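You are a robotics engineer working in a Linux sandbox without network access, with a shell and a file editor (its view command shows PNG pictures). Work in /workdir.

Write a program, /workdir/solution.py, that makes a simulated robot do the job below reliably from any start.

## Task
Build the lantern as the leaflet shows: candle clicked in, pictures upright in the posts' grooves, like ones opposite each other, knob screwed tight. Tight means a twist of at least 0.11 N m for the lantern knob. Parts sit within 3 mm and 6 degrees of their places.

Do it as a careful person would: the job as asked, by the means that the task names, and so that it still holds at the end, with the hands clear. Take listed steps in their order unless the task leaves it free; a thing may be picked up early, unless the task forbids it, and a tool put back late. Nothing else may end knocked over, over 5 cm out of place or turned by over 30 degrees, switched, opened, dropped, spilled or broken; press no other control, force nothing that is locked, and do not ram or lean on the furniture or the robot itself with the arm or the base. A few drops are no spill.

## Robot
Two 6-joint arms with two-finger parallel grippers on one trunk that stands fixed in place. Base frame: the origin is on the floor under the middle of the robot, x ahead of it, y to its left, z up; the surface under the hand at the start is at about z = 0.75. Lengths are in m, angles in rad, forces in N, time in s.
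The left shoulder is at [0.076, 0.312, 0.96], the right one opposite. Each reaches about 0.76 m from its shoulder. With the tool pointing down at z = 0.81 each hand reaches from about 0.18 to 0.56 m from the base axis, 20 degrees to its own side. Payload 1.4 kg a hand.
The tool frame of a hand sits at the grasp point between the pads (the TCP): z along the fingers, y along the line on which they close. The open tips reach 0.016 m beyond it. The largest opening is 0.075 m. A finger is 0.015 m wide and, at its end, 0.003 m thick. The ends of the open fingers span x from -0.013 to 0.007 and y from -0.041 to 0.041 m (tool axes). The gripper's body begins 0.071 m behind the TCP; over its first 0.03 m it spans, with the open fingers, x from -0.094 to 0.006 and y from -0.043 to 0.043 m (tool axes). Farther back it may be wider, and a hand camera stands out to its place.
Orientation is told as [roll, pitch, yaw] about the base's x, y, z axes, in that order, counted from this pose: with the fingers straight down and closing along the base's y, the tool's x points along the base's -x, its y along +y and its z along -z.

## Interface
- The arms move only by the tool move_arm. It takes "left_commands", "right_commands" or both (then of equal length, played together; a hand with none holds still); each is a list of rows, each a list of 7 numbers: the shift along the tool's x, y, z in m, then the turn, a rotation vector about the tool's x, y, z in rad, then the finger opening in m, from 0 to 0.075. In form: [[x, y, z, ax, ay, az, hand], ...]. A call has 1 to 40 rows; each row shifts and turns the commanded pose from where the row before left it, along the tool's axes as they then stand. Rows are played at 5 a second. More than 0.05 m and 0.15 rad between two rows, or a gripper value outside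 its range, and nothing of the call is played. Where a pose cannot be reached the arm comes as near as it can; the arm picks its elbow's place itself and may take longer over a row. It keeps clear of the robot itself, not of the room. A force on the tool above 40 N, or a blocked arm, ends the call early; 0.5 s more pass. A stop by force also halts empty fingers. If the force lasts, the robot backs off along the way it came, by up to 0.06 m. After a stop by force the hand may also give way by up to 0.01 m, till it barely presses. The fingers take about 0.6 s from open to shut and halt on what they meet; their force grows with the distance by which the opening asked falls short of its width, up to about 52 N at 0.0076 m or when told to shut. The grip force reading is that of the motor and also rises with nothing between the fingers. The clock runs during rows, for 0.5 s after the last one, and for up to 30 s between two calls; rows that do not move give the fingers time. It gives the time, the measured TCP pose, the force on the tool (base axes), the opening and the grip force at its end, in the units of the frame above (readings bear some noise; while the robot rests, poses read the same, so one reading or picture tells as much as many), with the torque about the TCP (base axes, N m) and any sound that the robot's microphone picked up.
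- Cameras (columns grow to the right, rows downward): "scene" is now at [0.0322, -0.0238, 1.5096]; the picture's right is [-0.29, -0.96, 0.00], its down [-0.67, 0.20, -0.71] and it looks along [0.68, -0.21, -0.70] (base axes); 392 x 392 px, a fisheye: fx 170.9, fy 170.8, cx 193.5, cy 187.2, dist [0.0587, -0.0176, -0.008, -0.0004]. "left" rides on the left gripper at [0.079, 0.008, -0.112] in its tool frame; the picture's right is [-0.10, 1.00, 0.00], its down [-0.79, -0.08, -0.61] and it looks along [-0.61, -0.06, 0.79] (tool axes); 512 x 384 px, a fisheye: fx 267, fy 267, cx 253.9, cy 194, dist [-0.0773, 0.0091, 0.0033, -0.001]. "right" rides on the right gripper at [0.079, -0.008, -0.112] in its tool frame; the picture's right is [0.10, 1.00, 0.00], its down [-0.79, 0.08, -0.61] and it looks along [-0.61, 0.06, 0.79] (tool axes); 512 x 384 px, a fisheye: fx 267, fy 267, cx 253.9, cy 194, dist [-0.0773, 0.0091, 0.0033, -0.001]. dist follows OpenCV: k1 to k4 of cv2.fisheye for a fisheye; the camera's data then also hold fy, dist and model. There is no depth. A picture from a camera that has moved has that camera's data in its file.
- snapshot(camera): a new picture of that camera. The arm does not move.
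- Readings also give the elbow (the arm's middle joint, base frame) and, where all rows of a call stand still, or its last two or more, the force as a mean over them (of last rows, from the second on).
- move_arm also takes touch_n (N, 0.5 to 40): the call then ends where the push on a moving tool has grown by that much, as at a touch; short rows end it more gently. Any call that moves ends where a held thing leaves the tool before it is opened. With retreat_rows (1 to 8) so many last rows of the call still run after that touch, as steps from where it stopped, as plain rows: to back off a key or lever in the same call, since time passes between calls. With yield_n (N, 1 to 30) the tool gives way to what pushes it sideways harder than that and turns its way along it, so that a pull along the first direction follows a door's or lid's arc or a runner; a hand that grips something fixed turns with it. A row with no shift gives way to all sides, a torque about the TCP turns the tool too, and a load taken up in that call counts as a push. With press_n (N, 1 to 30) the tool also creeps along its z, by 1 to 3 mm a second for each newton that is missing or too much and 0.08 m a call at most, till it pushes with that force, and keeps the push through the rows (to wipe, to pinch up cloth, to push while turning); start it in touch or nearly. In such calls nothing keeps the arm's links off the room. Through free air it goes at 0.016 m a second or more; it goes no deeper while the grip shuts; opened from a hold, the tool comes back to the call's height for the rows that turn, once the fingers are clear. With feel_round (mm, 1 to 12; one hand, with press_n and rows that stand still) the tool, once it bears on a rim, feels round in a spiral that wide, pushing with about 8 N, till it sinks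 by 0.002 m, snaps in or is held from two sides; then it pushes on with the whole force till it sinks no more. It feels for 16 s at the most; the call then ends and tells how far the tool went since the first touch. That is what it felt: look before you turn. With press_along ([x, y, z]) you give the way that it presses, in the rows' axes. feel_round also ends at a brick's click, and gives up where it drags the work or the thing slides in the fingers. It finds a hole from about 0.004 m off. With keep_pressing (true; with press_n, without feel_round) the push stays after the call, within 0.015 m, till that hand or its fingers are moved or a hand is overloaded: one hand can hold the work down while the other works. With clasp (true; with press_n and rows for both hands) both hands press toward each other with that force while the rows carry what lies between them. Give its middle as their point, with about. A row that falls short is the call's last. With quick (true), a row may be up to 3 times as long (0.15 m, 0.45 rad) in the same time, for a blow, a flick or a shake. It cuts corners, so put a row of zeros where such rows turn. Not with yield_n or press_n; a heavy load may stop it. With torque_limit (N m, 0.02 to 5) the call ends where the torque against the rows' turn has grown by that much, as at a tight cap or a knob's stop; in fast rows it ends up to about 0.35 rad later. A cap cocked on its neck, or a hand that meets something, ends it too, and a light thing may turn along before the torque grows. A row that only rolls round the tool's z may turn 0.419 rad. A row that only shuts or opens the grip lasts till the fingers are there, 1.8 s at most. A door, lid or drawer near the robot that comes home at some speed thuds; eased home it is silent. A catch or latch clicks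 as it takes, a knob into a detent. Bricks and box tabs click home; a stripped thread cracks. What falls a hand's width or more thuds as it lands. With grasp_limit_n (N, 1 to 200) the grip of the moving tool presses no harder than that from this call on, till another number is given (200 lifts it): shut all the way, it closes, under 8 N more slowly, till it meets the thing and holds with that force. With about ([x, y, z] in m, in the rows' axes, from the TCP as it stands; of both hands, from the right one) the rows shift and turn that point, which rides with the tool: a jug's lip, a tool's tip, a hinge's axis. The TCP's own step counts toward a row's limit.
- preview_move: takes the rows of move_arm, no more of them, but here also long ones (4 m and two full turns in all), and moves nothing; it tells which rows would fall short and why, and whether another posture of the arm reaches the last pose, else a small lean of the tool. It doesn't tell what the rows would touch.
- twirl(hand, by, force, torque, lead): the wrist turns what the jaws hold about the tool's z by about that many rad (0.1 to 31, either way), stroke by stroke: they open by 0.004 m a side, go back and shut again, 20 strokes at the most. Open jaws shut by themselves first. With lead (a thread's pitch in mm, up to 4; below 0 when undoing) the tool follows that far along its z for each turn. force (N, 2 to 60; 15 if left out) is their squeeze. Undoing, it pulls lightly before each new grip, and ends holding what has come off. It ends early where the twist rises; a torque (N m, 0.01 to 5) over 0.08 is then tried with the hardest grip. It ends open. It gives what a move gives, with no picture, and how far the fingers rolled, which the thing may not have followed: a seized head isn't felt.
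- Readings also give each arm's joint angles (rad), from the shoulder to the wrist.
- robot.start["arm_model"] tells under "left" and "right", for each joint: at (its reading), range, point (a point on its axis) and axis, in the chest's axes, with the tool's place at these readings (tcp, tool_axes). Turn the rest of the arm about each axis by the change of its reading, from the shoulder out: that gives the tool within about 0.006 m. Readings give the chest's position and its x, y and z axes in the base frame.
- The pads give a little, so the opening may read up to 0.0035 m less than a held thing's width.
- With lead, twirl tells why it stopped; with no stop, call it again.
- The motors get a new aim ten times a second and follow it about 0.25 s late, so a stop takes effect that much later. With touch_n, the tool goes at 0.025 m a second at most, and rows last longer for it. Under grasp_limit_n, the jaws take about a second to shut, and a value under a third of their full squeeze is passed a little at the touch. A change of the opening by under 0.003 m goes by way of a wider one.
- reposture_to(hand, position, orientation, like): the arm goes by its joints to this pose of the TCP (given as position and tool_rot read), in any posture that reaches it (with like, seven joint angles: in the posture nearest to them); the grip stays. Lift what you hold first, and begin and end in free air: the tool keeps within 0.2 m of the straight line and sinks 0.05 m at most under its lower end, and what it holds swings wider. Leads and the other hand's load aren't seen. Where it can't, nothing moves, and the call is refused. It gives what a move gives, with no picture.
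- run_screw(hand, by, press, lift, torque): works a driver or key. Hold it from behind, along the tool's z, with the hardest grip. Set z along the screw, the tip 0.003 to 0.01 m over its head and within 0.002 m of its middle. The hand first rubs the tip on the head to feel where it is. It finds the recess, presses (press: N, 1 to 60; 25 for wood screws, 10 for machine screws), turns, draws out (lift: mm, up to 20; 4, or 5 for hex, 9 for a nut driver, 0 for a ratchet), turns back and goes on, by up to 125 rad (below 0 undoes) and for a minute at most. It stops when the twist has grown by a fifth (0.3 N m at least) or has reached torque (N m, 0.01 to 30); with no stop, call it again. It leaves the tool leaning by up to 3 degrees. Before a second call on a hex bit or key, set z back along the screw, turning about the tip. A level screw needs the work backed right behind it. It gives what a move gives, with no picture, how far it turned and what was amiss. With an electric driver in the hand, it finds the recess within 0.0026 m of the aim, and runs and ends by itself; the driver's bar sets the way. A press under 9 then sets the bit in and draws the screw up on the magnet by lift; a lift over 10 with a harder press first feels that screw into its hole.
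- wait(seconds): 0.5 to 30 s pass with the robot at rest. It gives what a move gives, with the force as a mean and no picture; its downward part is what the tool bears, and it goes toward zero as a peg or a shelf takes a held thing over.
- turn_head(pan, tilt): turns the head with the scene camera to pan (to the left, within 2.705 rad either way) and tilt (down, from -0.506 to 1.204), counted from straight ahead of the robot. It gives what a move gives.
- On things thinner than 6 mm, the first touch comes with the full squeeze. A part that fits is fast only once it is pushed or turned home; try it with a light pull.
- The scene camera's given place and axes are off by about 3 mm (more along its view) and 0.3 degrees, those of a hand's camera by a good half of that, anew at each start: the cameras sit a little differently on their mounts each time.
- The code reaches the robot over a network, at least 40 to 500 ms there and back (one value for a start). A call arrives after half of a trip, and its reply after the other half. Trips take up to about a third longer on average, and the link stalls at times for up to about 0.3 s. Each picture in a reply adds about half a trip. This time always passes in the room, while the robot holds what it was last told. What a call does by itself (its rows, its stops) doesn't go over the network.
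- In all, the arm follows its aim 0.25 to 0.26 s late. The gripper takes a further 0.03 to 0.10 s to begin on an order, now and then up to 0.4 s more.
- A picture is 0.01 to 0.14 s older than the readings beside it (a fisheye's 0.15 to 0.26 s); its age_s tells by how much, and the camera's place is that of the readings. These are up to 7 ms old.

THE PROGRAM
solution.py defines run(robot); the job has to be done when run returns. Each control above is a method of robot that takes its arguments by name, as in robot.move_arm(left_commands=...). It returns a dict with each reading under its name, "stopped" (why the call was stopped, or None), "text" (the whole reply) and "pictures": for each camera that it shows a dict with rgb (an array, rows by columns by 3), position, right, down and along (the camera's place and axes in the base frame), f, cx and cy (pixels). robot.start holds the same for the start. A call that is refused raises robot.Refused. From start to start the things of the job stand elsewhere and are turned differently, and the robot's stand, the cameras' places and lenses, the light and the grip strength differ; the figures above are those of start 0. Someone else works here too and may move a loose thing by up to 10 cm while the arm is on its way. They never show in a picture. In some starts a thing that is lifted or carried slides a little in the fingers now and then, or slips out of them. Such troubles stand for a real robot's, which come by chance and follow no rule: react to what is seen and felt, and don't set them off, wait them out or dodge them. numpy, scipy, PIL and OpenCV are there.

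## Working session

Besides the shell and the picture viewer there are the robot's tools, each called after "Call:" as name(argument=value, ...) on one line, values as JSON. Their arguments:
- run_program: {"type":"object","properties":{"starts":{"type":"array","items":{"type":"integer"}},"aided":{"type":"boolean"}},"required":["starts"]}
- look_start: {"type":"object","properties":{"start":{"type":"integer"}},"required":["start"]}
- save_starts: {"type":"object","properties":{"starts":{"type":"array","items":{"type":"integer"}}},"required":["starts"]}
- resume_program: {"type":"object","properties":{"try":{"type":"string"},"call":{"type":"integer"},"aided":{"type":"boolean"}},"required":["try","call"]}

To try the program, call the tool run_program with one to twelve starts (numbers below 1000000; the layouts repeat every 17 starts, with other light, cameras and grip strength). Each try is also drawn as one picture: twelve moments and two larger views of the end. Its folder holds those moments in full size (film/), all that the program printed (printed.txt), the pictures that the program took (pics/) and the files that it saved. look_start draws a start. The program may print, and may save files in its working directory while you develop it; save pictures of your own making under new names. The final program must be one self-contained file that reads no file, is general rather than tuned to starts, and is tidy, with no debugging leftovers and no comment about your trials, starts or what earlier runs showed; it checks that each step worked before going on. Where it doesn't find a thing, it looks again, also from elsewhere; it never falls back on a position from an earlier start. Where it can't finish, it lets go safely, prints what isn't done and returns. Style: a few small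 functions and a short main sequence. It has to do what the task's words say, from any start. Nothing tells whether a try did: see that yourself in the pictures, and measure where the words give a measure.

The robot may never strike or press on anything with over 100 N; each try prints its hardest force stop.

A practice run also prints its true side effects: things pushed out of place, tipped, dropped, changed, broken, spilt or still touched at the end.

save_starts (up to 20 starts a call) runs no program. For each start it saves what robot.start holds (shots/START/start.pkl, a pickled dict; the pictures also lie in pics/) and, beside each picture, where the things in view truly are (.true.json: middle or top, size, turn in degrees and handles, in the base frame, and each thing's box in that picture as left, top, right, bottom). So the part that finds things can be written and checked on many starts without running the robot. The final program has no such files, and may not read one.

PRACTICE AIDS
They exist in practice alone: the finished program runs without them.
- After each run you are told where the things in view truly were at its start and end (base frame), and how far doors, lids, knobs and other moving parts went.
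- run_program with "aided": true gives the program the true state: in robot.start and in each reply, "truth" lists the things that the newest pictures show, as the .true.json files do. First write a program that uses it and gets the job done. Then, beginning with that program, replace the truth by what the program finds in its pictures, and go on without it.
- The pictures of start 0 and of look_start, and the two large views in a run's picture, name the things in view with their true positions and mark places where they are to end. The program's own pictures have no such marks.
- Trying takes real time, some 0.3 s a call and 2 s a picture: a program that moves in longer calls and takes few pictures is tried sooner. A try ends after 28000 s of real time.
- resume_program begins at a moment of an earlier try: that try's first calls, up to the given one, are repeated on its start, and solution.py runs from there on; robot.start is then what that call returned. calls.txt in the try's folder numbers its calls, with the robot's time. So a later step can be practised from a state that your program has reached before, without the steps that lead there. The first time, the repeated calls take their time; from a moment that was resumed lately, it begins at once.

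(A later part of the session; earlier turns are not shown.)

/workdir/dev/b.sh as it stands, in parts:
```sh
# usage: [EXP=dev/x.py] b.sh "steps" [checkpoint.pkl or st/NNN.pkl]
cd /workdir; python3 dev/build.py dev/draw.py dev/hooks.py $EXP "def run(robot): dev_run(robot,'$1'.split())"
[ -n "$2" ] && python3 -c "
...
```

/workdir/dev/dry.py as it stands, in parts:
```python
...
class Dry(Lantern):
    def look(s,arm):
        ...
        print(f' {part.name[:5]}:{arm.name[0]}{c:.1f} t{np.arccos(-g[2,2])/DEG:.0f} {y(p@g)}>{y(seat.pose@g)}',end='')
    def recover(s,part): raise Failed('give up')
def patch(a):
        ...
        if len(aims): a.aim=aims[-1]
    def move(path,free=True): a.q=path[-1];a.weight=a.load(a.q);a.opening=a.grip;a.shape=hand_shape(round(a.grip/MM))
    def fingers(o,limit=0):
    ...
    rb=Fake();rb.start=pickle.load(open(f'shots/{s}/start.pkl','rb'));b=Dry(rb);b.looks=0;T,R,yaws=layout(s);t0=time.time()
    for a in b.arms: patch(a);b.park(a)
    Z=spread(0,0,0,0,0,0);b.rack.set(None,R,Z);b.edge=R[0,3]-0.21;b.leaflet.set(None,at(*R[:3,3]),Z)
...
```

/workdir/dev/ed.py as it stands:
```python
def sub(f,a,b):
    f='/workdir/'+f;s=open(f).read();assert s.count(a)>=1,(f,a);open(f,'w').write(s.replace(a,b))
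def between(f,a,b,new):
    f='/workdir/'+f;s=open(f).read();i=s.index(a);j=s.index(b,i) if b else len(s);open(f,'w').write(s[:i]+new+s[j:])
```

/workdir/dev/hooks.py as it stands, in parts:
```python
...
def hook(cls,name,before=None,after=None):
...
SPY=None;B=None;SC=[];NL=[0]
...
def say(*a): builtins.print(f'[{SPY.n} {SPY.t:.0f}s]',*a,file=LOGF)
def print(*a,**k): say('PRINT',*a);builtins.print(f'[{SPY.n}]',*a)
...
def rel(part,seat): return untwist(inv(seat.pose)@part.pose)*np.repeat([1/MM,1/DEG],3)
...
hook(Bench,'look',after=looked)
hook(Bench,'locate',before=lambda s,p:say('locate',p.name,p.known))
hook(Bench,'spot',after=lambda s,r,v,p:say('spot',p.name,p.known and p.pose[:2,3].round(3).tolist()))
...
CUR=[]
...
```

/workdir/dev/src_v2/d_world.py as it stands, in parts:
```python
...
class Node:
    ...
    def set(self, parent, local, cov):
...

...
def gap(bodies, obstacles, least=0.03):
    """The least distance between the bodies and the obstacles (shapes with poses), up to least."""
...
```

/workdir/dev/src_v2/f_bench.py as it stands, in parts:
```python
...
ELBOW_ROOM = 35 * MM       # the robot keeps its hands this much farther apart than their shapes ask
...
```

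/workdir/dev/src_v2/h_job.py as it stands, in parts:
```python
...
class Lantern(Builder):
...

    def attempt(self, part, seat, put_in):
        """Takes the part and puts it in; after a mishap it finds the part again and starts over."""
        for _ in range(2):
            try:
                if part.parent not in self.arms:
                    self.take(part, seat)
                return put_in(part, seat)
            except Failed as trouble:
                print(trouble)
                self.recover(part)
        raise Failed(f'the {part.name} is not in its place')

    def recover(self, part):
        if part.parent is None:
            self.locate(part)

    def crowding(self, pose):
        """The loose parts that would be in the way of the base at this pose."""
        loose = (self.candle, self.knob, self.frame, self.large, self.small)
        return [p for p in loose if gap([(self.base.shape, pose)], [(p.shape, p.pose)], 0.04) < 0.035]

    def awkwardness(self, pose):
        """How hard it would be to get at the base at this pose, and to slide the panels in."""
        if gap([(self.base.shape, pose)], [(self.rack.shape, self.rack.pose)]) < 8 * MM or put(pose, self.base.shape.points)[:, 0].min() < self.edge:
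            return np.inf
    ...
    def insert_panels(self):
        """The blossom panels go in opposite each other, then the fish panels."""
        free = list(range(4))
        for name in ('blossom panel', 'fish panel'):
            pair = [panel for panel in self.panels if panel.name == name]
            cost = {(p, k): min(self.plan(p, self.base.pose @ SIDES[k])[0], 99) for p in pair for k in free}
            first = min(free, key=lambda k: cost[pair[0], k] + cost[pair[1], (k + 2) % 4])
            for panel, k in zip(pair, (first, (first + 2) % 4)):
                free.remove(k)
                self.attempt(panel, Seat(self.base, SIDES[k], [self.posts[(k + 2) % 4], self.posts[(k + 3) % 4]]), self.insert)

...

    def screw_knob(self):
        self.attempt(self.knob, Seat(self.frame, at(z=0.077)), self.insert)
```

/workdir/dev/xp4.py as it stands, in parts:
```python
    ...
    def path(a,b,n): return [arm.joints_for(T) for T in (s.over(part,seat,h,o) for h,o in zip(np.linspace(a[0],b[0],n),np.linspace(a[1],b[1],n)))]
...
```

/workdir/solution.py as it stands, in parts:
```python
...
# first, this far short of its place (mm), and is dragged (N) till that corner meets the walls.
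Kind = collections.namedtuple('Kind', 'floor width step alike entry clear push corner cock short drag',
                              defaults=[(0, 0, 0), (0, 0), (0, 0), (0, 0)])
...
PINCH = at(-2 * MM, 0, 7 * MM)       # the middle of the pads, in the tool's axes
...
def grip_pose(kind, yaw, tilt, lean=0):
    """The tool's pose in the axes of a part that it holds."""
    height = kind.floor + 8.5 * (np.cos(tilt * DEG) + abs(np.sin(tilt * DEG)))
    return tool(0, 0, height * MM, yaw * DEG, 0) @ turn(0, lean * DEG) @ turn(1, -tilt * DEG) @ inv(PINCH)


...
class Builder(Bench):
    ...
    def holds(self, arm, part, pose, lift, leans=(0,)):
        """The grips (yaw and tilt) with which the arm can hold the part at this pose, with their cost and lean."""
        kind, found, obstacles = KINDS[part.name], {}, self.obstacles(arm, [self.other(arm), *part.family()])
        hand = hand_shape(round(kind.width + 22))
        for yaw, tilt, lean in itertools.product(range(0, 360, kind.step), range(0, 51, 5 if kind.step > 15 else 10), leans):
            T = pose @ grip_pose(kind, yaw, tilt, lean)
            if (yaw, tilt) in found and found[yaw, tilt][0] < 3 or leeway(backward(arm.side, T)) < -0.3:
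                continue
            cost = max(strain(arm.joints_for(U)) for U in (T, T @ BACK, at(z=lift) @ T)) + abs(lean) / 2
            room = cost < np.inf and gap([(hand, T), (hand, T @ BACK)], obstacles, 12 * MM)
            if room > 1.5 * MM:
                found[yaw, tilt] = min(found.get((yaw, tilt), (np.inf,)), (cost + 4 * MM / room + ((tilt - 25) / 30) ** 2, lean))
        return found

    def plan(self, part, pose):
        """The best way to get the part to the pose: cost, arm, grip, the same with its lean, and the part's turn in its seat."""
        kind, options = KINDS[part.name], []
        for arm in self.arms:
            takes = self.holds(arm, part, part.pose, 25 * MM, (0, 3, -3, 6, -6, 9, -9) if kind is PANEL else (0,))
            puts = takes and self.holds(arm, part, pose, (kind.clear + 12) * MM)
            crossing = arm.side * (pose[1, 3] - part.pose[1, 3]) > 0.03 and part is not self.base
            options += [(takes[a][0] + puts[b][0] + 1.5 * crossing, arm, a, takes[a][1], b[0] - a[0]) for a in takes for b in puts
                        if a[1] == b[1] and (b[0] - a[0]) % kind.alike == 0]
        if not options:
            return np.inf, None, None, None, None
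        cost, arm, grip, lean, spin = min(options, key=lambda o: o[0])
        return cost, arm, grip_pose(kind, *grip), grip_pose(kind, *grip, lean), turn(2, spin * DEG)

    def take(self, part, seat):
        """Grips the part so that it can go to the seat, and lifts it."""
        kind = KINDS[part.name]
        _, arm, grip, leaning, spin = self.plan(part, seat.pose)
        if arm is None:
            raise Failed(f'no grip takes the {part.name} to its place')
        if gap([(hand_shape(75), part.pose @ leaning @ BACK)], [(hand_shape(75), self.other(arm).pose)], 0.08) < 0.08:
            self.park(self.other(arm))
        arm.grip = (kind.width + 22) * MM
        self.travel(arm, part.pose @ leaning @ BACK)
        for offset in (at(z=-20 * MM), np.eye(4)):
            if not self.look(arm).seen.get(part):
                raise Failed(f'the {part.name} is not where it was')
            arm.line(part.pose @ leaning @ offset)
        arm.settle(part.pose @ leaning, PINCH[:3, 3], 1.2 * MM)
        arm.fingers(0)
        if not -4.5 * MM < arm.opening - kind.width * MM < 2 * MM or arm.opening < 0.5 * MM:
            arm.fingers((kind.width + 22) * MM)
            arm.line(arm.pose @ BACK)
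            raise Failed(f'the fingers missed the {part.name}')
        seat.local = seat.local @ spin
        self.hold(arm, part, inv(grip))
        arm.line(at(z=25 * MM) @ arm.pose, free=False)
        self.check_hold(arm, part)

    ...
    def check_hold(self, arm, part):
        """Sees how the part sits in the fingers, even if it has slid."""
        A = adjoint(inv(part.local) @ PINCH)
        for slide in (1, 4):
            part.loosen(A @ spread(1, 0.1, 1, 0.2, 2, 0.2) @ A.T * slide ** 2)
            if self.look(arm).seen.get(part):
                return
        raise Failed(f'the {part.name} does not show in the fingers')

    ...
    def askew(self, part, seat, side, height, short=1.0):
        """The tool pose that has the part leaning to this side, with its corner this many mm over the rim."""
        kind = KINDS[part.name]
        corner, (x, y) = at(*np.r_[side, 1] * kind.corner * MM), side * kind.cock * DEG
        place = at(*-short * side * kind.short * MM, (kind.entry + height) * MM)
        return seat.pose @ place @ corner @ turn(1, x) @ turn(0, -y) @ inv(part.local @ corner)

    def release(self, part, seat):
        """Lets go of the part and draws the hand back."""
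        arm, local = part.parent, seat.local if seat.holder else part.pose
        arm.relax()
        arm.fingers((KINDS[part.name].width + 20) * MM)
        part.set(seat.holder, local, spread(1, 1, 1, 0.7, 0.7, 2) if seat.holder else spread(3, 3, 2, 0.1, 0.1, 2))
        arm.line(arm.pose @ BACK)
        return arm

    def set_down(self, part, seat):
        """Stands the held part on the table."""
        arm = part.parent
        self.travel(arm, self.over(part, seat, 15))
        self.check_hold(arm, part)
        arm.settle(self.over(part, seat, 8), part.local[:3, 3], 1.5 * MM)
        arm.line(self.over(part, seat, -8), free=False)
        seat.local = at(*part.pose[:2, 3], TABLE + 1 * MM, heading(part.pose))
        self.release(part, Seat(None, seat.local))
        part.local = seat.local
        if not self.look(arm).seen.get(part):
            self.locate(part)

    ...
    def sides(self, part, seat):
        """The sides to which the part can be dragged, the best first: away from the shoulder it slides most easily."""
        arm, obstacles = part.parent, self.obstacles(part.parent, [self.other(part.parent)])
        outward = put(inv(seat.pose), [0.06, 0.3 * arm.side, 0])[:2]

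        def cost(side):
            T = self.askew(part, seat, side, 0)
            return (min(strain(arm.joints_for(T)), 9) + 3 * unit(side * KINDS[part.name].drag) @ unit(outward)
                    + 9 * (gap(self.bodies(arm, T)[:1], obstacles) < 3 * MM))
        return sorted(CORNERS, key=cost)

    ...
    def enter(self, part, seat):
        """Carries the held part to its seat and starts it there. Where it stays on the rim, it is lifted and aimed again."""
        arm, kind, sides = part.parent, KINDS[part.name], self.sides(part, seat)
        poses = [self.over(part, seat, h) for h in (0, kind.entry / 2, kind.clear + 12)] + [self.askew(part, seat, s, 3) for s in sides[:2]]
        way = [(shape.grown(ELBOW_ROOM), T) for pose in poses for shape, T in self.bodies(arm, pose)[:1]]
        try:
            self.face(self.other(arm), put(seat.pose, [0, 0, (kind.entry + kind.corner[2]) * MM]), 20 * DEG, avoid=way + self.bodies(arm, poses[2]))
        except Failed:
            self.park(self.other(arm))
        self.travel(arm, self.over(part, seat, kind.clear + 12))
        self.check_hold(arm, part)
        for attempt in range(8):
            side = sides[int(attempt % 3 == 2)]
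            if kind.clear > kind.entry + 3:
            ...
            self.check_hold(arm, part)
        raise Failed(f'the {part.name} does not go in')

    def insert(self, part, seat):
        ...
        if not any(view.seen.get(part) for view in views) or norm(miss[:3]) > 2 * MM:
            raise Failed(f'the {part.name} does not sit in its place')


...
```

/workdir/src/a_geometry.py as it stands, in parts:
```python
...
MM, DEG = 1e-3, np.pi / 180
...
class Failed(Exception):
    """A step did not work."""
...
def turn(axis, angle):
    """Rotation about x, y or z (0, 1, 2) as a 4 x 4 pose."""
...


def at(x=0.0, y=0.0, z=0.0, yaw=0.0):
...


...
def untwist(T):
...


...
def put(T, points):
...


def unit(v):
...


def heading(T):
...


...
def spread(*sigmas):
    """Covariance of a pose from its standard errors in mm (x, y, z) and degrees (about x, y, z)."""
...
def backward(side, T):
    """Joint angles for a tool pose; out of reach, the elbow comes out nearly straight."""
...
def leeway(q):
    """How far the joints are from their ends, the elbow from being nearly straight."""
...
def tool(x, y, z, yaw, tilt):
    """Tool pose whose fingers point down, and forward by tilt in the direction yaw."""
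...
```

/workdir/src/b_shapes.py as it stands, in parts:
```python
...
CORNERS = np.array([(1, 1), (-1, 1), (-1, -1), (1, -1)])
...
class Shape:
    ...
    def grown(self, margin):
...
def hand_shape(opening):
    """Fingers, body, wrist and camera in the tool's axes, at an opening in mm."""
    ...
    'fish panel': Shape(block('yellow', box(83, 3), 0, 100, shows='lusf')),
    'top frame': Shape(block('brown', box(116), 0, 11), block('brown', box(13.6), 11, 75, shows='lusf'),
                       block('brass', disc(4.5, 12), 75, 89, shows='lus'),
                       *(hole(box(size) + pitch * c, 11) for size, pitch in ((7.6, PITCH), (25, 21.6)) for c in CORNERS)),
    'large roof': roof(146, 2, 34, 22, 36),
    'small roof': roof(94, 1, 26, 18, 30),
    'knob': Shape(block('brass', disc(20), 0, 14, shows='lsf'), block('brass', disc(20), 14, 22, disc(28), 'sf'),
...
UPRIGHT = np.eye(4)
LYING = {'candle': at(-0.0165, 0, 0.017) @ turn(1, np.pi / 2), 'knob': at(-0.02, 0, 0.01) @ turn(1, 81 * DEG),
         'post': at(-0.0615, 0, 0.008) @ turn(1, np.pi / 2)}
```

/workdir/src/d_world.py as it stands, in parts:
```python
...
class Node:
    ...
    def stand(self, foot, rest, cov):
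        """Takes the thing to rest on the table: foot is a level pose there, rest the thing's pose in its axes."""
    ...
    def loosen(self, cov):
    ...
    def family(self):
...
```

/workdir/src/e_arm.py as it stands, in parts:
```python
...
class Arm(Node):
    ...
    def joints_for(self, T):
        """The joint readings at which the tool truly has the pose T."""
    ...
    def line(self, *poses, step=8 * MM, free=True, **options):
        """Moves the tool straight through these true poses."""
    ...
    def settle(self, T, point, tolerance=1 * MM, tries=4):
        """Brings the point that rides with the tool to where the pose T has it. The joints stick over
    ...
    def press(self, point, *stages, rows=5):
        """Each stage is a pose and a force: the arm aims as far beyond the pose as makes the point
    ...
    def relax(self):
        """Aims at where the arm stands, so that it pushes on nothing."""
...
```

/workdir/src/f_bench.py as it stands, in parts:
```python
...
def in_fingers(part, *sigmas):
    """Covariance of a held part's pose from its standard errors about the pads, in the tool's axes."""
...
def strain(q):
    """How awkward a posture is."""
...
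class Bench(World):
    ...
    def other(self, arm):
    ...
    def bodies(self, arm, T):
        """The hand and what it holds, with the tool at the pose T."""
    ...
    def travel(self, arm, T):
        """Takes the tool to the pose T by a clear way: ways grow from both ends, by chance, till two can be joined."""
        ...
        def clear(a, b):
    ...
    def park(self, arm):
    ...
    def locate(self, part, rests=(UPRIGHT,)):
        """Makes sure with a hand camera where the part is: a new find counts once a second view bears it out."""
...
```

```bash
cd /workdir; for r in runs/021_start{3,4,7,8}; do echo "== $r"; awk '/STEP insert_posts/,/STEP insert_panels/' $r/log.txt | grep -E "aligned|pressed (3|17)|INSERTED|took" | sed 's/  */ /g; s/\[ /[/g; s/^\[[0-9]* [0-9]*s\]//' | cut -c1-75; done | head -90; sed -n '/insert_candle/,/insert_posts/p' runs/021_start3/log.txt | sed 's/  */ /g' | cut -c1-150 | head -30
```

```text
== runs/021_start3
 took post left opening 0.0155 tilt 29 in hand [0.15 1.09 -0.36 0.99 -0.08 
 aligned [1 -1] 3 miss [-0.14 -0.8 -1.04 -0.18 -0.09 -0.43]
 pressed 3 [3.37 -1.09 2.71 0.68 0.02 0.04] [-2.2, 3.4, 0.9]
 INSERTED post [0.01 -0.16 0.61 0.01 0.03 -0.94]
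 took post left opening 0.0156 tilt 28 in hand [1.64 0.69 -1.7 0.36 -0.66 -
 aligned [-1 1] 3 miss [-0.56 0.18 1.78 -0.03 0.2 -0.3 ]
 pressed 3 [-1.08 -0.13 -0.84 -0.79 -0.2 0.01] [2.4, -4.3, 3.7]
 INSERTED post [-0.6 0.19 0.06 -0.01 -0.41 -0.83]
 took post left opening 0.0154 tilt 24 in hand [-2.31 0.48 -0.42 0.26 1.44 
 aligned [1 -1] 3 miss [0.06 -0.44 -1.57 0.06 -0.23 -0.25]
 pressed 3 [6.05 -9.88 11.59 -1.75 -0.48 -0.24] [1.0, -3.4, 6.0]
 pressed 17 [10.06 -7.53 11.56 -1.9 -1.46 2.51] [-2.9, 4.8, 2.3]
 aligned [1 -1] 3 miss [-0.06 -0.57 -0.94 0.02 -0. 0.03]
 pressed 3 [0.17 -1.94 10.58 -0.6 0.23 -0.38] [1.0, -3.0, 7.8]
 pressed 17 [1.71 0.66 1.57 -0.57 0.19 2.3 ] [-1.6, 2.5, 0.2]
 INSERTED post [0.7 -0.72 0.43 -0.22 0.51 -0.52]
 took post left opening 0.0154 tilt 24 in hand [0.32 -1.79 0.49 -1.38 -0.14
 aligned [1 1] 3 miss [-0.84 -0.32 -0.87 0.76 0.03 0.2 ]
 pressed 3 [0.5 0.29 1.76 -0.18 0.45 0.37] [-0.1, 0.3, 0.4]
 INSERTED post [-0.26 0.03 -0.13 -0.37 0.14 -0.14]
== runs/021_start4
 took post left opening 0.0154 tilt 24 in hand [1.73 0.22 0.07 0.17 -0.9 -0
 aligned [-1 1] 3 miss [-1.07 -4.75 3.7 -0.64 0.24 0.22]
 pressed 3 [-3.81 3.82 9.93 0.25 0.61 0.22] [-3.3, 2.4, 2.0]
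 pressed 17 [-4.11 0.52 10.31 0.43 1.1 1.85] [4.8, -1.6, 7.4]
 aligned [-1 1] 3 miss [0. -2.59 -1.03 -0.23 -0.2 0.13]
 pressed 3 [-0.03 3.66 4.29 0.29 -0.32 0.07] [-4.2, 2.8, 1.0]
 INSERTED post [-0.15 0.16 -0.02 -0.02 -0.41 -0.49]
 took post left opening 0.0156 tilt 24 in hand [1.93 0.55 0.01 0.37 -1.22 -
 aligned [-1 1] 3 miss [0.08 -0.6 1.1 0.02 -0.23 -0.16]
 pressed 3 [-0.18 0.88 9.45 -0.35 0.28 -0.12] [2.5, -2.0, 7.3]
 pressed 17 [-0.27 -0.68 4.18 0.42 0.17 2.29] [-5.5, 2.7, 0.5]
 INSERTED post [-0.09 -0.07 0.41 -0.02 -0.13 -0.71]
 took post left opening 0.0156 tilt 25 in hand [-0.38 2.87 -0.63 1.47 0.23 
 aligned [1 -1] 3 miss [1.54 0.73 -0.72 0.35 0.04 0.28]
 pressed 3 [-1.03 0.01 3.3 -0.41 0.46 -0.62] [1.8, -1.3, 0.9]
 INSERTED post [0.21 -0.14 -0.16 0.44 0.04 -0.52]
 took post left opening 0.0152 tilt 24 in hand [-1.57 0.38 0.92 0.23 0.93 -
 aligned [1 1] 3 miss [-1.09 0.07 -3.14 -0.32 0.34 0.21]
 pressed 3 [-0.67 0.4 1.11 -0.13 1.01 -0.37] [2.7, -2.6, 1.0]
 INSERTED post [-0.12 0.28 0.92 -0.16 0.23 -0.23]
== runs/021_start7
 took post left opening 0.0154 tilt 25 in hand [0.55 -6.38 -0.64 -2.79 -0.5
 aligned [-1 1] 3 miss [-0.68 -0.26 -0.33 0.31 0.19 -0.12]
 pressed 3 [2.68 -0.8 10.67 -0.89 -0.95 -0.38] [2.0, -4.4, 8.3]
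 pressed 17 [1.86 -2.79 10.87 -0.77 -0.21 1.71] [-2.7, 4.1, 4.4]
 aligned [-1 1] 3 miss [0.77 -0.34 0.35 -0.09 -0.04 -0.19]
 pressed 3 [3.04 -1.26 10.42 -0.77 -1.12 -0.3 ] [1.9, -2.8, 7.9]
 pressed 17 [2.72 -4.11 10.63 -0.72 -0.22 1.9 ] [-2.2, 4.8, 3.7]
 aligned [1 -1] 3 miss [0.55 -0.69 -0.7 0.22 0.04 -0.04]
 pressed 3 [1.36 -1.44 9.22 0.25 0.3 -0.04] [-0.5, 2.2, 1.2]
 pressed 17 [7.74 -2.55 2.44 0.05 -0.74 2.31] [-3.8, 5.7, -1.6]
== runs/021_start8
 aligned [1 -1] 3 miss [1.3 2.22 -3.36 0.5 -0.31 -0.1 ]
 pressed 3 [1.11 2.29 10.19 1.09 0.94 -0.24] [2.5, -1.3, 5.5]
 pressed 17 [2.38 -3.74 9.99 0.12 0.46 1.96] [4.8, -2.8, 5.9]
 aligned [1 -1] 3 miss [0.54 -0.95 -0.35 -0.27 -0.01 0.02]
 pressed 3 [0.02 -2.07 0.02 0.32 0.45 -0.75] [7.5, -4.3, 3.9]
 INSERTED post [-0.08 -0.44 0.15 -0.21 -0.19 -0.37]
 took post left opening 0.0152 tilt 24 in hand [3.77 -0.19 -1.27 -0.13 -1.2
 aligned [-1 1] 3 miss [0.63 -0.49 -3.32 0.02 -0.54 0.05]
 pressed 3 [-14.66 10.68 10.65 2.01 3. 0.38] [4.1, -4.6, 5.9]
 pressed 17 [-13.85 8.8 10.64 2.23 2.84 2.65] [-3.4, 2.5, 2.6]
 aligned [-1 1] 3 miss [-0.18 0.09 -3.39 -0.25 0.59 -0.37]
 pressed 3 [-14.68 15.16 10.36 2.44 3.01 0.04] [1.8, -2.3, 3.6]
 pressed 17 [-14.31 12.88 10.25 2.57 2.79 2.19] [-2.0, 0.1, 3.9]
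 aligned [-1 -1] 3 miss [1.38 0.2 2.68 0.1 -1.99 0.17]
 pressed 3 [3.12 -0.69 9.83 -0.12 -0.97 -0.84] [1.4, -2.2, 7.4]
 pressed 17 [-0.21 -1.79 9.77 0.16 0.07 1.61] [-4.2, 1.5, 6.5]
 aligned [-1 1] 3 miss [-1.67 -0.23 3.27 0.16 0.44 0.25]
 pressed 3 [-12.6 10.76 9.85 1.86 2.55 0.34] [3.6, -3.4, 5.3]
 pressed 17 [-12.78 9.38 9.76 2.14 2.46 2.47] [-4.0, 3.0, 1.6]
 aligned [-1 1] 3 miss [-2.88 0.98 4.05 0.33 0.96 -0.12]
 pressed 3 [-12.73 14.09 10.24 2.12 2.55 0.08] [3.8, -3.0, 3.7]
 pressed 17 [-12.37 12.38 10.06 2.46 2.41 2.12] [-3.9, 1.7, 0.6]
 aligned [-1 -1] 3 miss [-0.25 0.01 0.29 0.23 0.29 0.19]
 pressed 3 [-1.33 -1.94 2.65 0.07 -0.73 -0.04] [0.6, -0.3, 1.4]
 INSERTED post [-0.38 -0.4 -0.02 -0.24 -0.25 0.17]
 took post left opening 0.0156 tilt 24 in hand [-1.66 -1.08 0.8 -0.18 0.92 
 aligned [1 -1] 3 miss [-0.13 -0.27 -3.18 0.37 0.06 -0.14]
 pressed 3 [5.97 -7.82 10.63 -1.92 -1.16 -0.7 ] [1.0, -0.6, 5.6]
 pressed 17 [9.13 -5.85 10.97 -1.71 -1.26 1.67] [2.0, -2.4, 4.9]
 aligned [1 -1] 3 miss [-1.21 0.69 -0.96 0.76 0.19 -0.38]
 pressed 3 [9.95 -7.86 10.59 -2.1 -2.07 -0.77] [3.2, -3.3, 3.0]
 pressed 17 [11.92 -4.42 10.42 -1.71 -2.11 1.57] [1.9, -2.4, 2.8]
 aligned [-1 -1] 3 miss [-0.67 0.46 -0.44 -0.26 -0.03 0.09]
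 pressed 3 [-2.34 -0.92 9.65 0.27 0.35 0.6 ] [1.1, -0.6, 6.0]
 pressed 17 [1.75 -0.02 2.56 0.1 0.03 1.76] [-0.1, -1.5, 2.4]
 INSERTED post [-0.47 -1.21 -0.32 0.74 0.2 0.09]
[42 103s] STEP insert_candle
[42 103s] TAKE candle [0.497, 0.261, 0.751]
[44 110s] look 14 left pos1.04 rac0.72 fis0.72 fis0.66 blo0.83 blo0.78 can0.45
[46 113s] look 15 left pos1.08 rac0.73 fis0.72 fis0.67 blo0.62 blo0.77 can0.39
[53 124s] look 16 left pos1.11 pos1.04 rac0.74 fis0.75 blo0.68 blo0.88 can0.50
[53 124s] took candle left opening 0.0329 tilt 30 in hand [ 0.74 -1.72 -1. -1.51 0. -0.01]
[55 129s] look 17 right bas0.93 lar1.11 top0.00!
[56 132s] STOP move_arm stopped in row 10 (left hand): the held thing left the tool; the commanded pose is now the measured one stopped in row 10 (lef
[57 133s] PRINT the left arm was stopped: stopped in row 10 (left hand): the held thing left the tool; the commanded pose is now the measured one
[59 135s] look 18 right bas0.94 lar1.08 top1.06
[61 142s] look 19 left bas0.84 top0.80 pos1.20 rac0.63 can0.33!
[62 142s] look 20 left bas0.79 top0.79 pos1.13 rac0.69 can0.44
[65 146s] look 21 right bas0.96 lar1.09 top1.07 can0.51
[66 146s] look 22 left bas0.93 top0.85 pos0.72 pos1.08 pos1.00 pos0.88 rac0.68 can0.43
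[69 151s] look 23 right bas0.96 lar1.09 top1.07 can0.51
[70 151s] look 24 left bas0.92 top0.83 pos0.83 pos0.98 pos0.87 rac0.72 can0.42
[75 160s] look 25 right bas0.97 lar1.10 top1.07 can0.51
[76 160s] look 26 left bas0.92 top0.83 pos0.82 pos1.14 pos0.95 pos0.87 rac0.72 can0.47
[76 160s] aligned [1 1] 3 miss [-2.23 -0.68 -2.81 -0.06 -0.05 -0.05]
[78 166s] pressed 3 [-1.9 3.89 3.91 0.62 0.37 0.1 ] [-0.1, -0.4, 2.4]
[79 168s] START candle True [-1.46 3.76 4.43 0.52 0.32 0.16]
[81 171s] pressed 1 [-24.21 35.67 -39.13 7.24 4.98 -0.15] [-1.1, 0.5, 6.2]
[81 171s] release [-24.21 35.67 -39.13 7.24 4.98 -0.15] [-1.1, 0.5, 6.2]
[85 176s] look 27 left bas0.84 pos0.99 pos0.84 pos0.99 pos1.06 rac0.67 can0.47
[86 176s] look 28 right bas0.94 lar1.09 top1.07 can0.47
[86 176s] INSERTED candle [ 1.12 -0.68 0.8 -0.11 0.64 -0.31]
[86 176s] STEP insert_posts
```

```bash
cd /workdir; cat > src/g_build.py <<'EOF'


# ---------------------------------------------------------------- taking and putting down

# floor: lowest height of the fingertips on the part, width: between them (mm); step: turn between its grips,
# alike: turn after which it fits its seat again (degrees); entry: height over the seat at which it meets it,
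# clear: height at which it is free all round (mm); push: force that takes it home (N).
# A close fit is started askew: the part leans by cock (degrees), so that its corner (mm) dips in first,
# this far short of its place (mm), and is dragged (N) till that corner meets the walls.
Kind = collections.namedtuple('Kind', 'floor width step alike entry clear push corner cock short drag',
                              defaults=[(0, 0, 0), 0, 0, 0])
PANEL = Kind(80, 3, 180, 180, 100.5, 112, 3)
KINDS = {'base': Kind(22.5, 41, 15, 90, 0, 0, 0), 'candle': Kind(12, 34, 15, 15, 9.5, 10, 18),
         'post': Kind(88, 16, 90, 360, 11, 11, 3, (3.4, 3.4, 0), 7, 2.5, 1),
         'blossom panel': PANEL, 'fish panel': PANEL, 'top frame': Kind(50, 13.6, 90, 90, 11, 11, 6),
         'large roof': Kind(23.5, 34, 90, 90, 42, 78, 3, (-7, -7, 22), -4, 2, 0.5),
         'small roof': Kind(19.5, 26, 90, 90, 10, 42, 3, (-7, -7, 18), -4, 2, 0.5),
         'knob': Kind(14, 28, 15, 15, 12, 12, 3)}
BACK = at(z=-45 * MM)                # where the tool waits before a grip and after it


def grip_pose(kind, yaw, tilt, lean=0):
    """The tool's pose in the axes of a part that it holds."""
    height = kind.floor + 8.5 * (np.cos(tilt * DEG) + abs(np.sin(tilt * DEG)))
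    return tool(0, 0, height * MM, yaw * DEG, 0) @ turn(0, lean * DEG) @ turn(1, -tilt * DEG) @ inv(PINCH)


def has_hold(arm, part):
    """Do the shut fingers stand as far apart as the part is wide?"""
    width = KINDS[part.name].width * MM
    return max(0.5 * MM, width - 7 * MM) < arm.opening < width + 3 * MM


class Seat:
    """Where a part belongs: a pose in a thing's axes, or on the table; posts are those that take the part."""

    def __init__(self, holder, local, posts=()):
        self.holder, self.local, self.posts = holder, local, posts

    @property
    def pose(self):
        T = self.local if self.holder is None else self.holder.pose @ self.local
        if len(self.posts) < 4:
            return T
        tops = np.array([put(inv(T) @ post.pose, [0, 0, 0.12])[:2] @ [1, 1j] for post in self.posts])
        return T @ at(tops.mean().real, tops.mean().imag, 0, np.angle(-((tops - tops.mean()) ** 4).sum()) / 4)

    def over(self, part, height):
        """The tool pose that has the held part this many mm over the seat."""
        return self.pose @ at(z=height * MM) @ inv(part.local)

    def miss(self, part):
        """The part's place in the seat's axes, in mm."""
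        return (inv(self.pose) @ part.pose)[:3, 3] / MM


class Carrier(Bench):
    """Takes parts and stands them on the table."""

    def holds(self, arm, part, pose, lift, leans=(0,)):
        """The grips (yaw and tilt) with which the arm can hold the part at this pose, with their cost and lean."""
        kind, found, obstacles = KINDS[part.name], {}, self.obstacles(arm, [self.other(arm), *part.family()])
        hand = hand_shape(round(kind.width + 22))
        for yaw, tilt, lean in itertools.product(range(0, 360, kind.step), range(0, 51, 5 if kind.step > 15 else 10), leans):
            T = pose @ grip_pose(kind, yaw, tilt, lean)
            if (yaw, tilt) in found and found[yaw, tilt][0] < 3 or leeway(backward(arm.side, T)) < -0.3:
                continue
            cost = max(strain(arm.joints_for(U)) for U in (T, T @ BACK, at(z=lift) @ T)) + abs(lean) / 2
            room = cost < np.inf and gap([(hand, T), (hand, T @ BACK)], obstacles, 12 * MM)
            if room > 1.5 * MM:
                found[yaw, tilt] = min(found.get((yaw, tilt), (np.inf,)), (cost + 4 * MM / room + ((tilt - 25) / 30) ** 2, lean))
        return found

    def plan(self, part, pose):
        """The best way to get the part to the pose: cost, arm, grip, the same with its lean, and the part's turn in its seat."""
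        kind, options = KINDS[part.name], []
        for arm in self.arms:
            takes = self.holds(arm, part, part.pose, 25 * MM, (0, 3, -3, 6, -6, 9, -9) if kind is PANEL else (0,))
            puts = takes and self.holds(arm, part, pose, (kind.clear + 12) * MM)
            crossing = arm.side * (pose[1, 3] - part.pose[1, 3]) > 0.03 and part is not self.base
            options += [(takes[a][0] + puts[b][0] + 1.5 * crossing, arm, a, takes[a][1], b[0] - a[0]) for a in takes for b in puts
                        if a[1] == b[1] and (b[0] - a[0]) % kind.alike == 0]
        if not options:
            return np.inf, None, None, None, None
        cost, arm, grip, lean, spin = min(options, key=lambda o: o[0])
        return cost, arm, grip_pose(kind, *grip), grip_pose(kind, *grip, lean), turn(2, spin * DEG)

    def take(self, part, seat):
        """Grips the part so that it can go to the seat, and lifts it."""
        kind = KINDS[part.name]
        _, arm, grip, leaning, spin = self.plan(part, seat.pose)
        if arm is None:
            raise Failed(f'no grip takes the {part.name} to its place')
        if gap([(hand_shape(75), part.pose @ leaning @ BACK)], [(hand_shape(75), self.other(arm).pose)], 0.08) < 0.08:
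            self.park(self.other(arm))
        arm.grip = (kind.width + 22) * MM
        self.travel(arm, part.pose @ leaning @ BACK)
        for offset in (at(z=-20 * MM), np.eye(4)):
            if not self.look(arm).seen.get(part):
                raise Failed(f'the {part.name} is not where it was')
            arm.line(part.pose @ leaning @ offset)
        arm.settle(part.pose @ leaning, PINCH[:3, 3], 1.2 * MM)
        arm.fingers(0)
        if not has_hold(arm, part):
            arm.fingers((kind.width + 22) * MM)
            arm.line(arm.pose @ BACK)
            raise Failed(f'the fingers missed the {part.name}')
        seat.local, lift = seat.local @ spin, 25 if part.parent in (None, self.rack) else kind.clear + 12
        part.set(arm, inv(grip), 0)
        part.loosen(in_fingers(part, 1.5, 0.3, 1.5, 0.7, 2, 0.7))
        arm.line(at(z=lift * MM) @ arm.pose, free=False)
        self.check_hold(part)

    def check_hold(self, part):
        """Sees how the part sits in the fingers, even if it has slid."""
        if not has_hold(part.parent, part):
            raise Failed(f'the {part.name} has slipped out')
        for slide in (1, 5):
            part.loosen(in_fingers(part, 1, 0.1, 1, 0.2, 2, 0.2) * slide ** 2)
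            if self.look(part.parent).seen.get(part):
                return
        raise Failed(f'the {part.name} does not show in the fingers')

    def release(self, part, seat):
        """Lets go of the part and draws the hand back."""
        arm, foot = part.parent, part.pose
        arm.relax()
        arm.fingers((KINDS[part.name].width + 20) * MM)
        if seat.holder:
            part.set(seat.holder, seat.local, spread(1, 1, 1, 0.7, 0.7, 2))
        else:
            part.stand(foot, UPRIGHT, spread(4, 4, 2, 0.1, 0.1, 3))
        arm.line(arm.pose @ BACK)
        return arm

    def set_down(self, part, seat):
        """Stands the held part on the table."""
        arm = part.parent
        self.travel(arm, seat.over(part, 15))
        with contextlib.suppress(Failed):
            self.check_hold(part)
        arm.settle(seat.over(part, 8), part.local[:3, 3], 1.5 * MM, 2)
        arm.line(seat.over(part, -8), free=False)
        self.release(part, seat)
        if not self.look(arm).seen.get(part):
            self.locate(part)


# ---------------------------------------------------------------- putting in

TRIES = 14
# A panel enters the grooves from the side, while it reaches down to this height over its seat (mm): one edge
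# pushes a post back and sweeps over its face till the post drops onto it; then the other edge does the same.
# The stops on the way: mm along the panel, mm outward, and degrees by which the other edge is swung out.
LATCH_HEIGHT = 86
LATCH_STOPS = [(-9, 2, 12), (0.5, 3.5, 12), (0.5, -4, 12), (9.5, 0, 12), (9.5, 0, 3), (0, 0, 3), (0, -4, 0), (0, 3.5, 0)]


def scatter(attempt):
    """A small shift of the aim, which spirals out from try to try."""
    return at(*0.45 * MM * np.sqrt(attempt) * np.array([np.cos(2.4 * attempt), np.sin(2.4 * attempt)]))


def askew(part, seat, side, height, short=1.0):
    """The tool pose that has the part leaning to this side, with its corner this many mm over the rim."""
    kind = KINDS[part.name]
    corner, (x, y) = at(*np.r_[side, 1] * kind.corner * MM), side * kind.cock * DEG
    place = at(*-short * side * kind.short * MM, (kind.entry + height) * MM)
    return seat.pose @ place @ corner @ turn(1, x) @ turn(0, -y) @ inv(part.local @ corner)


def swung(part, seat, end, along, out, angle, height=LATCH_HEIGHT):
    """The tool pose that has a panel at one of LATCH_STOPS, with this end (1 or -1) leading."""
    outward = np.sign(seat.local[:2, 3] @ seat.local[:2, 1])
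    edge = at(end * (41.5 + along) * MM, outward * out * MM, height * MM, -end * outward * angle * DEG)
    return seat.pose @ edge @ at(-end * 41.5 * MM) @ inv(part.local)


class Builder(Carrier):
    """Puts parts in their seats."""

    def easiest(self, part, choices, poses, extra=lambda choice: 0):
        """The choices in the order of how well the hand that holds the part gets to their poses."""
        arm, obstacles = part.parent, self.obstacles(part.parent, [self.other(part.parent)])
        return sorted(choices, key=lambda choice: extra(choice) + max(
            min(strain(arm.joints_for(T)), 9) + 9 * (gap(self.bodies(arm, T)[:1], obstacles) < 3 * MM) for T in poses(choice)))

    def sides(self, part, seat):
        """The sides to which the part can be dragged, the best first: away from the shoulder it slides most easily."""
        inward = unit(put(inv(seat.pose), [0.06, 0.3 * part.parent.side, 0])[:2])
        return self.easiest(part, CORNERS, lambda side: [askew(part, seat, side, 0)], lambda side: 3 * side @ inward)

    def ends(self, part, seat):
        return self.easiest(part, (1, -1), lambda end: [swung(part, seat, end, *LATCH_STOPS[0], h) for h in (LATCH_HEIGHT, 120)])

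    def watch(self, part, seat):
        """Points the free hand's camera at the seat, clear of the other hand's way."""
        arm, kind = part.parent, KINDS[part.name]
        poses = [seat.over(part, h) for h in (kind.clear + 12, kind.entry / 2, 0)]
        if kind is PANEL:
            poses.append(swung(part, seat, self.ends(part, seat)[0], *LATCH_STOPS[0]))
        else:
            poses += [askew(part, seat, side, 3) for side in self.sides(part, seat)[:2]]
        way = [(self.bodies(arm, T)[0][0].grown(ELBOW_ROOM), T) for T in poses] + self.bodies(arm, poses[0])
        try:
            view = self.face(self.other(arm), put(seat.pose, [0, 0, (kind.entry + kind.corner[2]) * MM]), 20 * DEG, avoid=way)
        except Failed:
            return self.park(self.other(arm))
        if not any(view.seen.get(thing) for thing in self.base.family()):
            self.locate(self.base)
            self.park(self.other(arm))

    def observe(self, part):
        """Looks with both cameras, allowing for the lantern having given way to a touch."""
        self.base.loosen(spread(2, 2, 0, 0, 0, 1.5))
        self.look(self.other(part.parent))
        self.check_hold(part)

    def align(self, part, target, tolerance=1.1 * MM):
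        """Brings the held part to where target() has the tool, as both hand cameras see it."""
        arm, corner = part.parent, np.multiply(KINDS[part.name].corner, [0, 0, MM])
        arm.line(at(z=3 * MM) @ target())
        for _ in range(3):
            arm.settle(target(), put(part.local, corner), tolerance, 3)
            self.observe(part)
            if norm((put(part.pose, corner) - put(target() @ part.local, corner))[:2]) < 1.2 * tolerance:
                return

    def sunk(self, part, seat):
        return seat.miss(part)[2] < KINDS[part.name].entry - 3

    def tap(self, part, seat, attempt):
        """Lowers the part straight onto its seat, a few times, till it sinks."""
        arm, kind, origin = part.parent, KINDS[part.name], part.local[:3, 3]
        self.align(part, lambda: scatter(attempt) @ seat.over(part, kind.entry + 3))
        for again in range(3):
            if again:
                arm.line(scatter(attempt + again) @ seat.over(part, kind.entry + 8), free=False)
                arm.settle(scatter(attempt + again) @ seat.over(part, kind.entry + 3), origin, tries=2)
            low = at(z=(kind.entry - 6 - seat.miss(part)[2]) * MM) @ arm.pose
            arm.line(low, step=3 * MM, free=False)
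            arm.press(origin, (low, [0, 0, -1.5]), rows=3)
            if self.sunk(part, seat):
                return True

    def drag(self, part, seat, attempt):
        """Sets the part on the rim askew, drags it to the walls and stands it up; if it doesn't sink, stirs it."""
        arm, kind, side = part.parent, KINDS[part.name], self.sides(part, seat)[int(attempt % 3 == 2)]
        self.align(part, lambda: scatter(attempt) @ askew(part, seat, side, kind.clear - kind.entry + 3))
        corner, low = put(part.local, np.r_[side, 1] * kind.corner * MM), seat.over(part, kind.entry - 4)
        down, pull = np.array([0, 0, -2.0]), seat.pose[:3, :2] @ (side * kind.drag)
        rise = (put(arm.pose, corner) - put(askew(part, seat, side, 0), corner))[2]
        arm.line(at(z=-rise - 4.5 * MM) @ arm.pose, step=3 * MM, free=False)
        arm.press(corner, (askew(part, seat, side, -3, 0), down + pull), (low, down + 0.7 * pull), (low, down + pull / 2))
        if not self.sunk(part, seat) and norm(seat.miss(part)[:2]) < 5:
            arm.press(corner, *[(seat.pose @ turn(2, 2.5 * DEG * np.sin(1.6 * a)) @ inv(seat.pose) @ low,
                                 down + pull / 3 + 0.07 * a * np.array([np.cos(a), np.sin(a), 0])) for a in np.arange(0, 13, 0.8)], rows=2)
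        return self.sunk(part, seat)

    def latch(self, part, seat, attempt):
        """Works a panel's edges into the two grooves, and sees that both posts go along with it."""
        arm, end = part.parent, self.ends(part, seat)[int(attempt % 3 == 2)]
        self.align(part, lambda: swung(part, seat, end, *LATCH_STOPS[0], PANEL.entry + 10), 2 * MM)
        stops = [swung(part, seat, end, *stop) for stop in LATCH_STOPS]
        arm.line(stops[0])
        arm.line(*stops[1:], step=2 * MM, free=False)
        return self.in_grooves(part, seat)

    def in_grooves(self, part, seat):
        """Do both edges of the held panel lie in the grooves of their posts, however these lean?"""
        places = [post.local for post in seat.posts]
        for post in seat.posts:
            post.loosen(spread(0.2, 0.2, 0.1, 2, 2, 2))
        try:
            self.observe(part)
            mouths = [put(inv(part.pose) @ post.pose, [0, 0, 0.106]) / MM for post in seat.posts]
            return all(abs(x) < 49 and abs(y) < 2.2 for x, y, _ in mouths)
        finally:
            for post, place in zip(seat.posts, places):
                post.set(self.base, place, spread(0.4, 0.4, 0.3, 0.7, 0.7, 2))

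    def push_home(self, part, seat):
        """Pushes the started part down, and tells whether it has come home: the candle by its click, others by sight."""
        arm, kind, clicks = part.parent, KINDS[part.name], part.parent.clicks
        arm.line(seat.over(part, 0), step=5 * MM, free=False)
        arm.press(part.local[:3, 3], (seat.over(part, 0), [0, 0, -kind.push]))
        arm.relax()
        if part is self.candle:
            return arm.clicks > clicks
        if kind is not PANEL:
            self.observe(part)
        return (kind is not PANEL or self.in_grooves(part, seat)) and seat.miss(part)[2] < 4

    def check_seated(self, part, seat):
        """Sees that the part has stayed in its seat; in doubt, from one more side."""
        self.base.loosen(spread(2, 2, 0, 0, 0, 1.5))
        views = [self.look(arm) for arm in self.arms]
        for arm in (*self.arms, None):
            if any(view.seen.get(part) for view in views) and norm(seat.miss(part)) < 2.7:
                return
            if arm:
                self.park(self.other(arm))
                views = [self.face(arm, put(seat.pose, part.shape.middle), 30 * DEG)]
        raise Failed(f'the {part.name} does not sit in its place')

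    def insert(self, part, seat):
        """Carries the held part to its seat and puts it in. Where it stays on the rim, it is lifted and aimed again."""
        arm, kind = part.parent, KINDS[part.name]
        start = self.latch if kind is PANEL else self.drag if kind.drag else self.tap
        self.watch(part, seat)
        self.travel(arm, seat.over(part, kind.clear + 12))
        for attempt in range(TRIES):
            self.check_hold(part)
            if start(part, seat, attempt) and self.push_home(part, seat):
                self.release(part, seat)
                return self.check_seated(part, seat)
            self.raise_clear(part, seat)
        raise Failed(f'the {part.name} does not go in')

    def raise_clear(self, part, seat):
        """Lifts the held part straight out of its seat."""
        arm, rise = part.parent, KINDS[part.name].clear + 8 - seat.miss(part)[2]
        if rise > 0 and norm(seat.miss(part)[:2]) < 40:
            arm.relax()
            arm.line(at(z=rise * MM) @ arm.pose, free=False)
            self.base.loosen(spread(2, 2, 0, 0, 0, 1.5))
EOF
python3 - <<'EOF'
import sys;sys.path.insert(0,'dev')
from ed import *
between('src/h_job.py','    def attempt(self','    def crowding','''    def attempt(self, part, seat, put_in):
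        """Takes the part and puts it in; after a mishap it finds the part again and starts over."""
        for _ in range(5):
            try:
                if part.parent not in self.arms:
                    self.take(part, seat)
                return put_in(part, seat)
            except Failed as trouble:
                print(trouble)
                self.recover(part, seat)
        raise Failed(f'the {part.name} is not in its place')

    def recover(self, part, seat):
        """Gets clear with a part that is still in the fingers; looks for any other."""
        arm, rests = part.parent, [UPRIGHT] + [LYING[name] for name in LYING if name == part.name]
        if arm in self.arms:
            if has_hold(arm, part):
                return self.raise_clear(part, seat)
            part.stand(part.pose, UPRIGHT, spread(6, 6, 2, 0.1, 0.1, 4))
            part.sighted = False
            arm.line(at(z=0.02) @ arm.pose)
        self.locate(self.rack if part.parent is self.rack else part, rests)

''')
between('src/h_job.py','    def screw_knob',None,'''    def screw_knob(self):
        self.attempt(self.knob, Seat(self.frame, at(z=0.077)), self.insert)
''')
between('dev/hooks.py',"hook(Bench,'locate'","NP=[0]",'''hook(Bench,'locate',before=lambda s,p,*a:say('locate',p.name,p.known))
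hook(Bench,'spot',after=lambda s,r,v,p,*a:say('spot',p.name,r,p.known and p.pose[:3,3].round(3).tolist(),p.rest is UPRIGHT))
hook(Bench,'read_rack',after=lambda s,r:say('rack',[round(heading(p.pose)/DEG) for p in s.posts],[p.name[:4] for p in s.panels]))
def took(s,r,part,seat): a=part.parent;say('took',part.name,a.name,a.opening,'tilt',round(np.arccos(-a.pose[2,2])/DEG));CUR[:]=[part,seat];G0[0]=part.local
G0=[0];CUR=[]
def held(s,r,part):
    d=untwist(inv(PINCH)@part.local@inv(G0[0])@PINCH)*np.repeat([1/MM,1/DEG],3) if CUR and CUR[0] is part else np.zeros(6)
    if np.abs(d).max()>3: say('SLID',part.name,d);G0[0]=part.local
hook(Carrier,'check_hold',after=held)
hook(Carrier,'take',before=lambda s,p,seat:(CUR.clear(),say('TAKE',p.name,p.pose[:3,3].round(3).tolist())),after=took)
hook(Builder,'align',after=lambda s,r,part,target,*a:say('aligned',untwist(inv(target()@part.local)@part.pose)*np.repeat([1/MM,1/DEG],3)))
hook(Builder,'watch',after=lambda s,r,part,seat:say('watch',round(norm((s.other(part.parent).camera.pose-seat.pose@at(z=KINDS[part.name].entry*MM))[:3,3]),3)))
hook(Arm,'press',after=lambda s,r,*a,**k:CUR and say('  pressed',len(a)-1,rel(*CUR),SPY.last.get(s.name+'_wrist_force')))
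for _n in('tap','drag','latch'): hook(Builder,_n,after=lambda s,r,part,seat,k:say('  START',part.name,k,bool(r),rel(part,seat)))
hook(Builder,'push_home',after=lambda s,r,part,seat:say('  HOME',bool(r),rel(part,seat)))
hook(Builder,'observe',after=lambda s,r,part:CUR and len(CUR[1].posts)==2 and say('  mouths',*[put(inv(part.pose)@p.pose,[0,0,0.106])/MM for p in CUR[1].posts]))
hook(Builder,'insert',after=lambda s,r,part,seat:say('INSERTED',part.name,rel(part,seat)))
''')
sub('dev/dry.py',"def move(path,free=True): a.q","def move(path,free=True,**o): a.q")
sub('dev/dry.py',"def recover(s,part): raise Failed('give up')","""def recover(s,part,seat): raise Failed('give up')
    def push_home(s,part,seat): super().push_home(part,seat);return True
    def in_grooves(s,part,seat): super().in_grooves(part,seat);return True
    def face(s,arm,point,*a,**k):
        v=super().face(arm,point,*a,**k);print(f'/{norm(arm.camera.pose[:3,3]-point)*100:.0f}',end='');return v""")
sub('dev/dry.py',"for a in b.arms: patch(a);b.park(a)","for a in b.arms: patch(a);b.park(a);a.sighted=True")
EOF
(python3 dev/dry.py 0 1 2 3 4 5 6 7 8 > /tmp/d1.txt 2>&1 &  python3 dev/dry.py 9 10 11 12 13 14 15 16 > /tmp/d2.txt 2>&1; wait); cat /tmp/d1.txt /tmp/d2.txt | sed 's/ t[0-9]* -*[0-9]*>-*[0-9]*//g'
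```

```text
0:the base has slipped out
  FAILED give up [1s 2]
1:the base has slipped out
  FAILED give up [2s 2]
2:the base has slipped out
  FAILED give up [1s 2]
3:the base has slipped out
  FAILED give up [1s 2]
4:the base has slipped out
  FAILED give up [2s 2]
5:the base has slipped out
  FAILED give up [1s 2]
6:the candle has slipped out
  FAILED give up [4s 2]
7:the base has slipped out
  FAILED give up [2s 2]
8:the base has slipped out
  FAILED give up [2s 2]
9:the top frame has slipped out
  FAILED give up [2s 2]
10:the knob has slipped out
  FAILED give up [5s 2]
11:the base has slipped out
  FAILED give up [2s 2]
12:the base has slipped out
  FAILED give up [2s 2]
13:the base has slipped out
  FAILED give up [2s 2]
14:the base has slipped out
  FAILED give up [2s 2]
15:the base has slipped out
  FAILED give up [1s 2]
16:the base has slipped out
  FAILED give up [1s 2]
```

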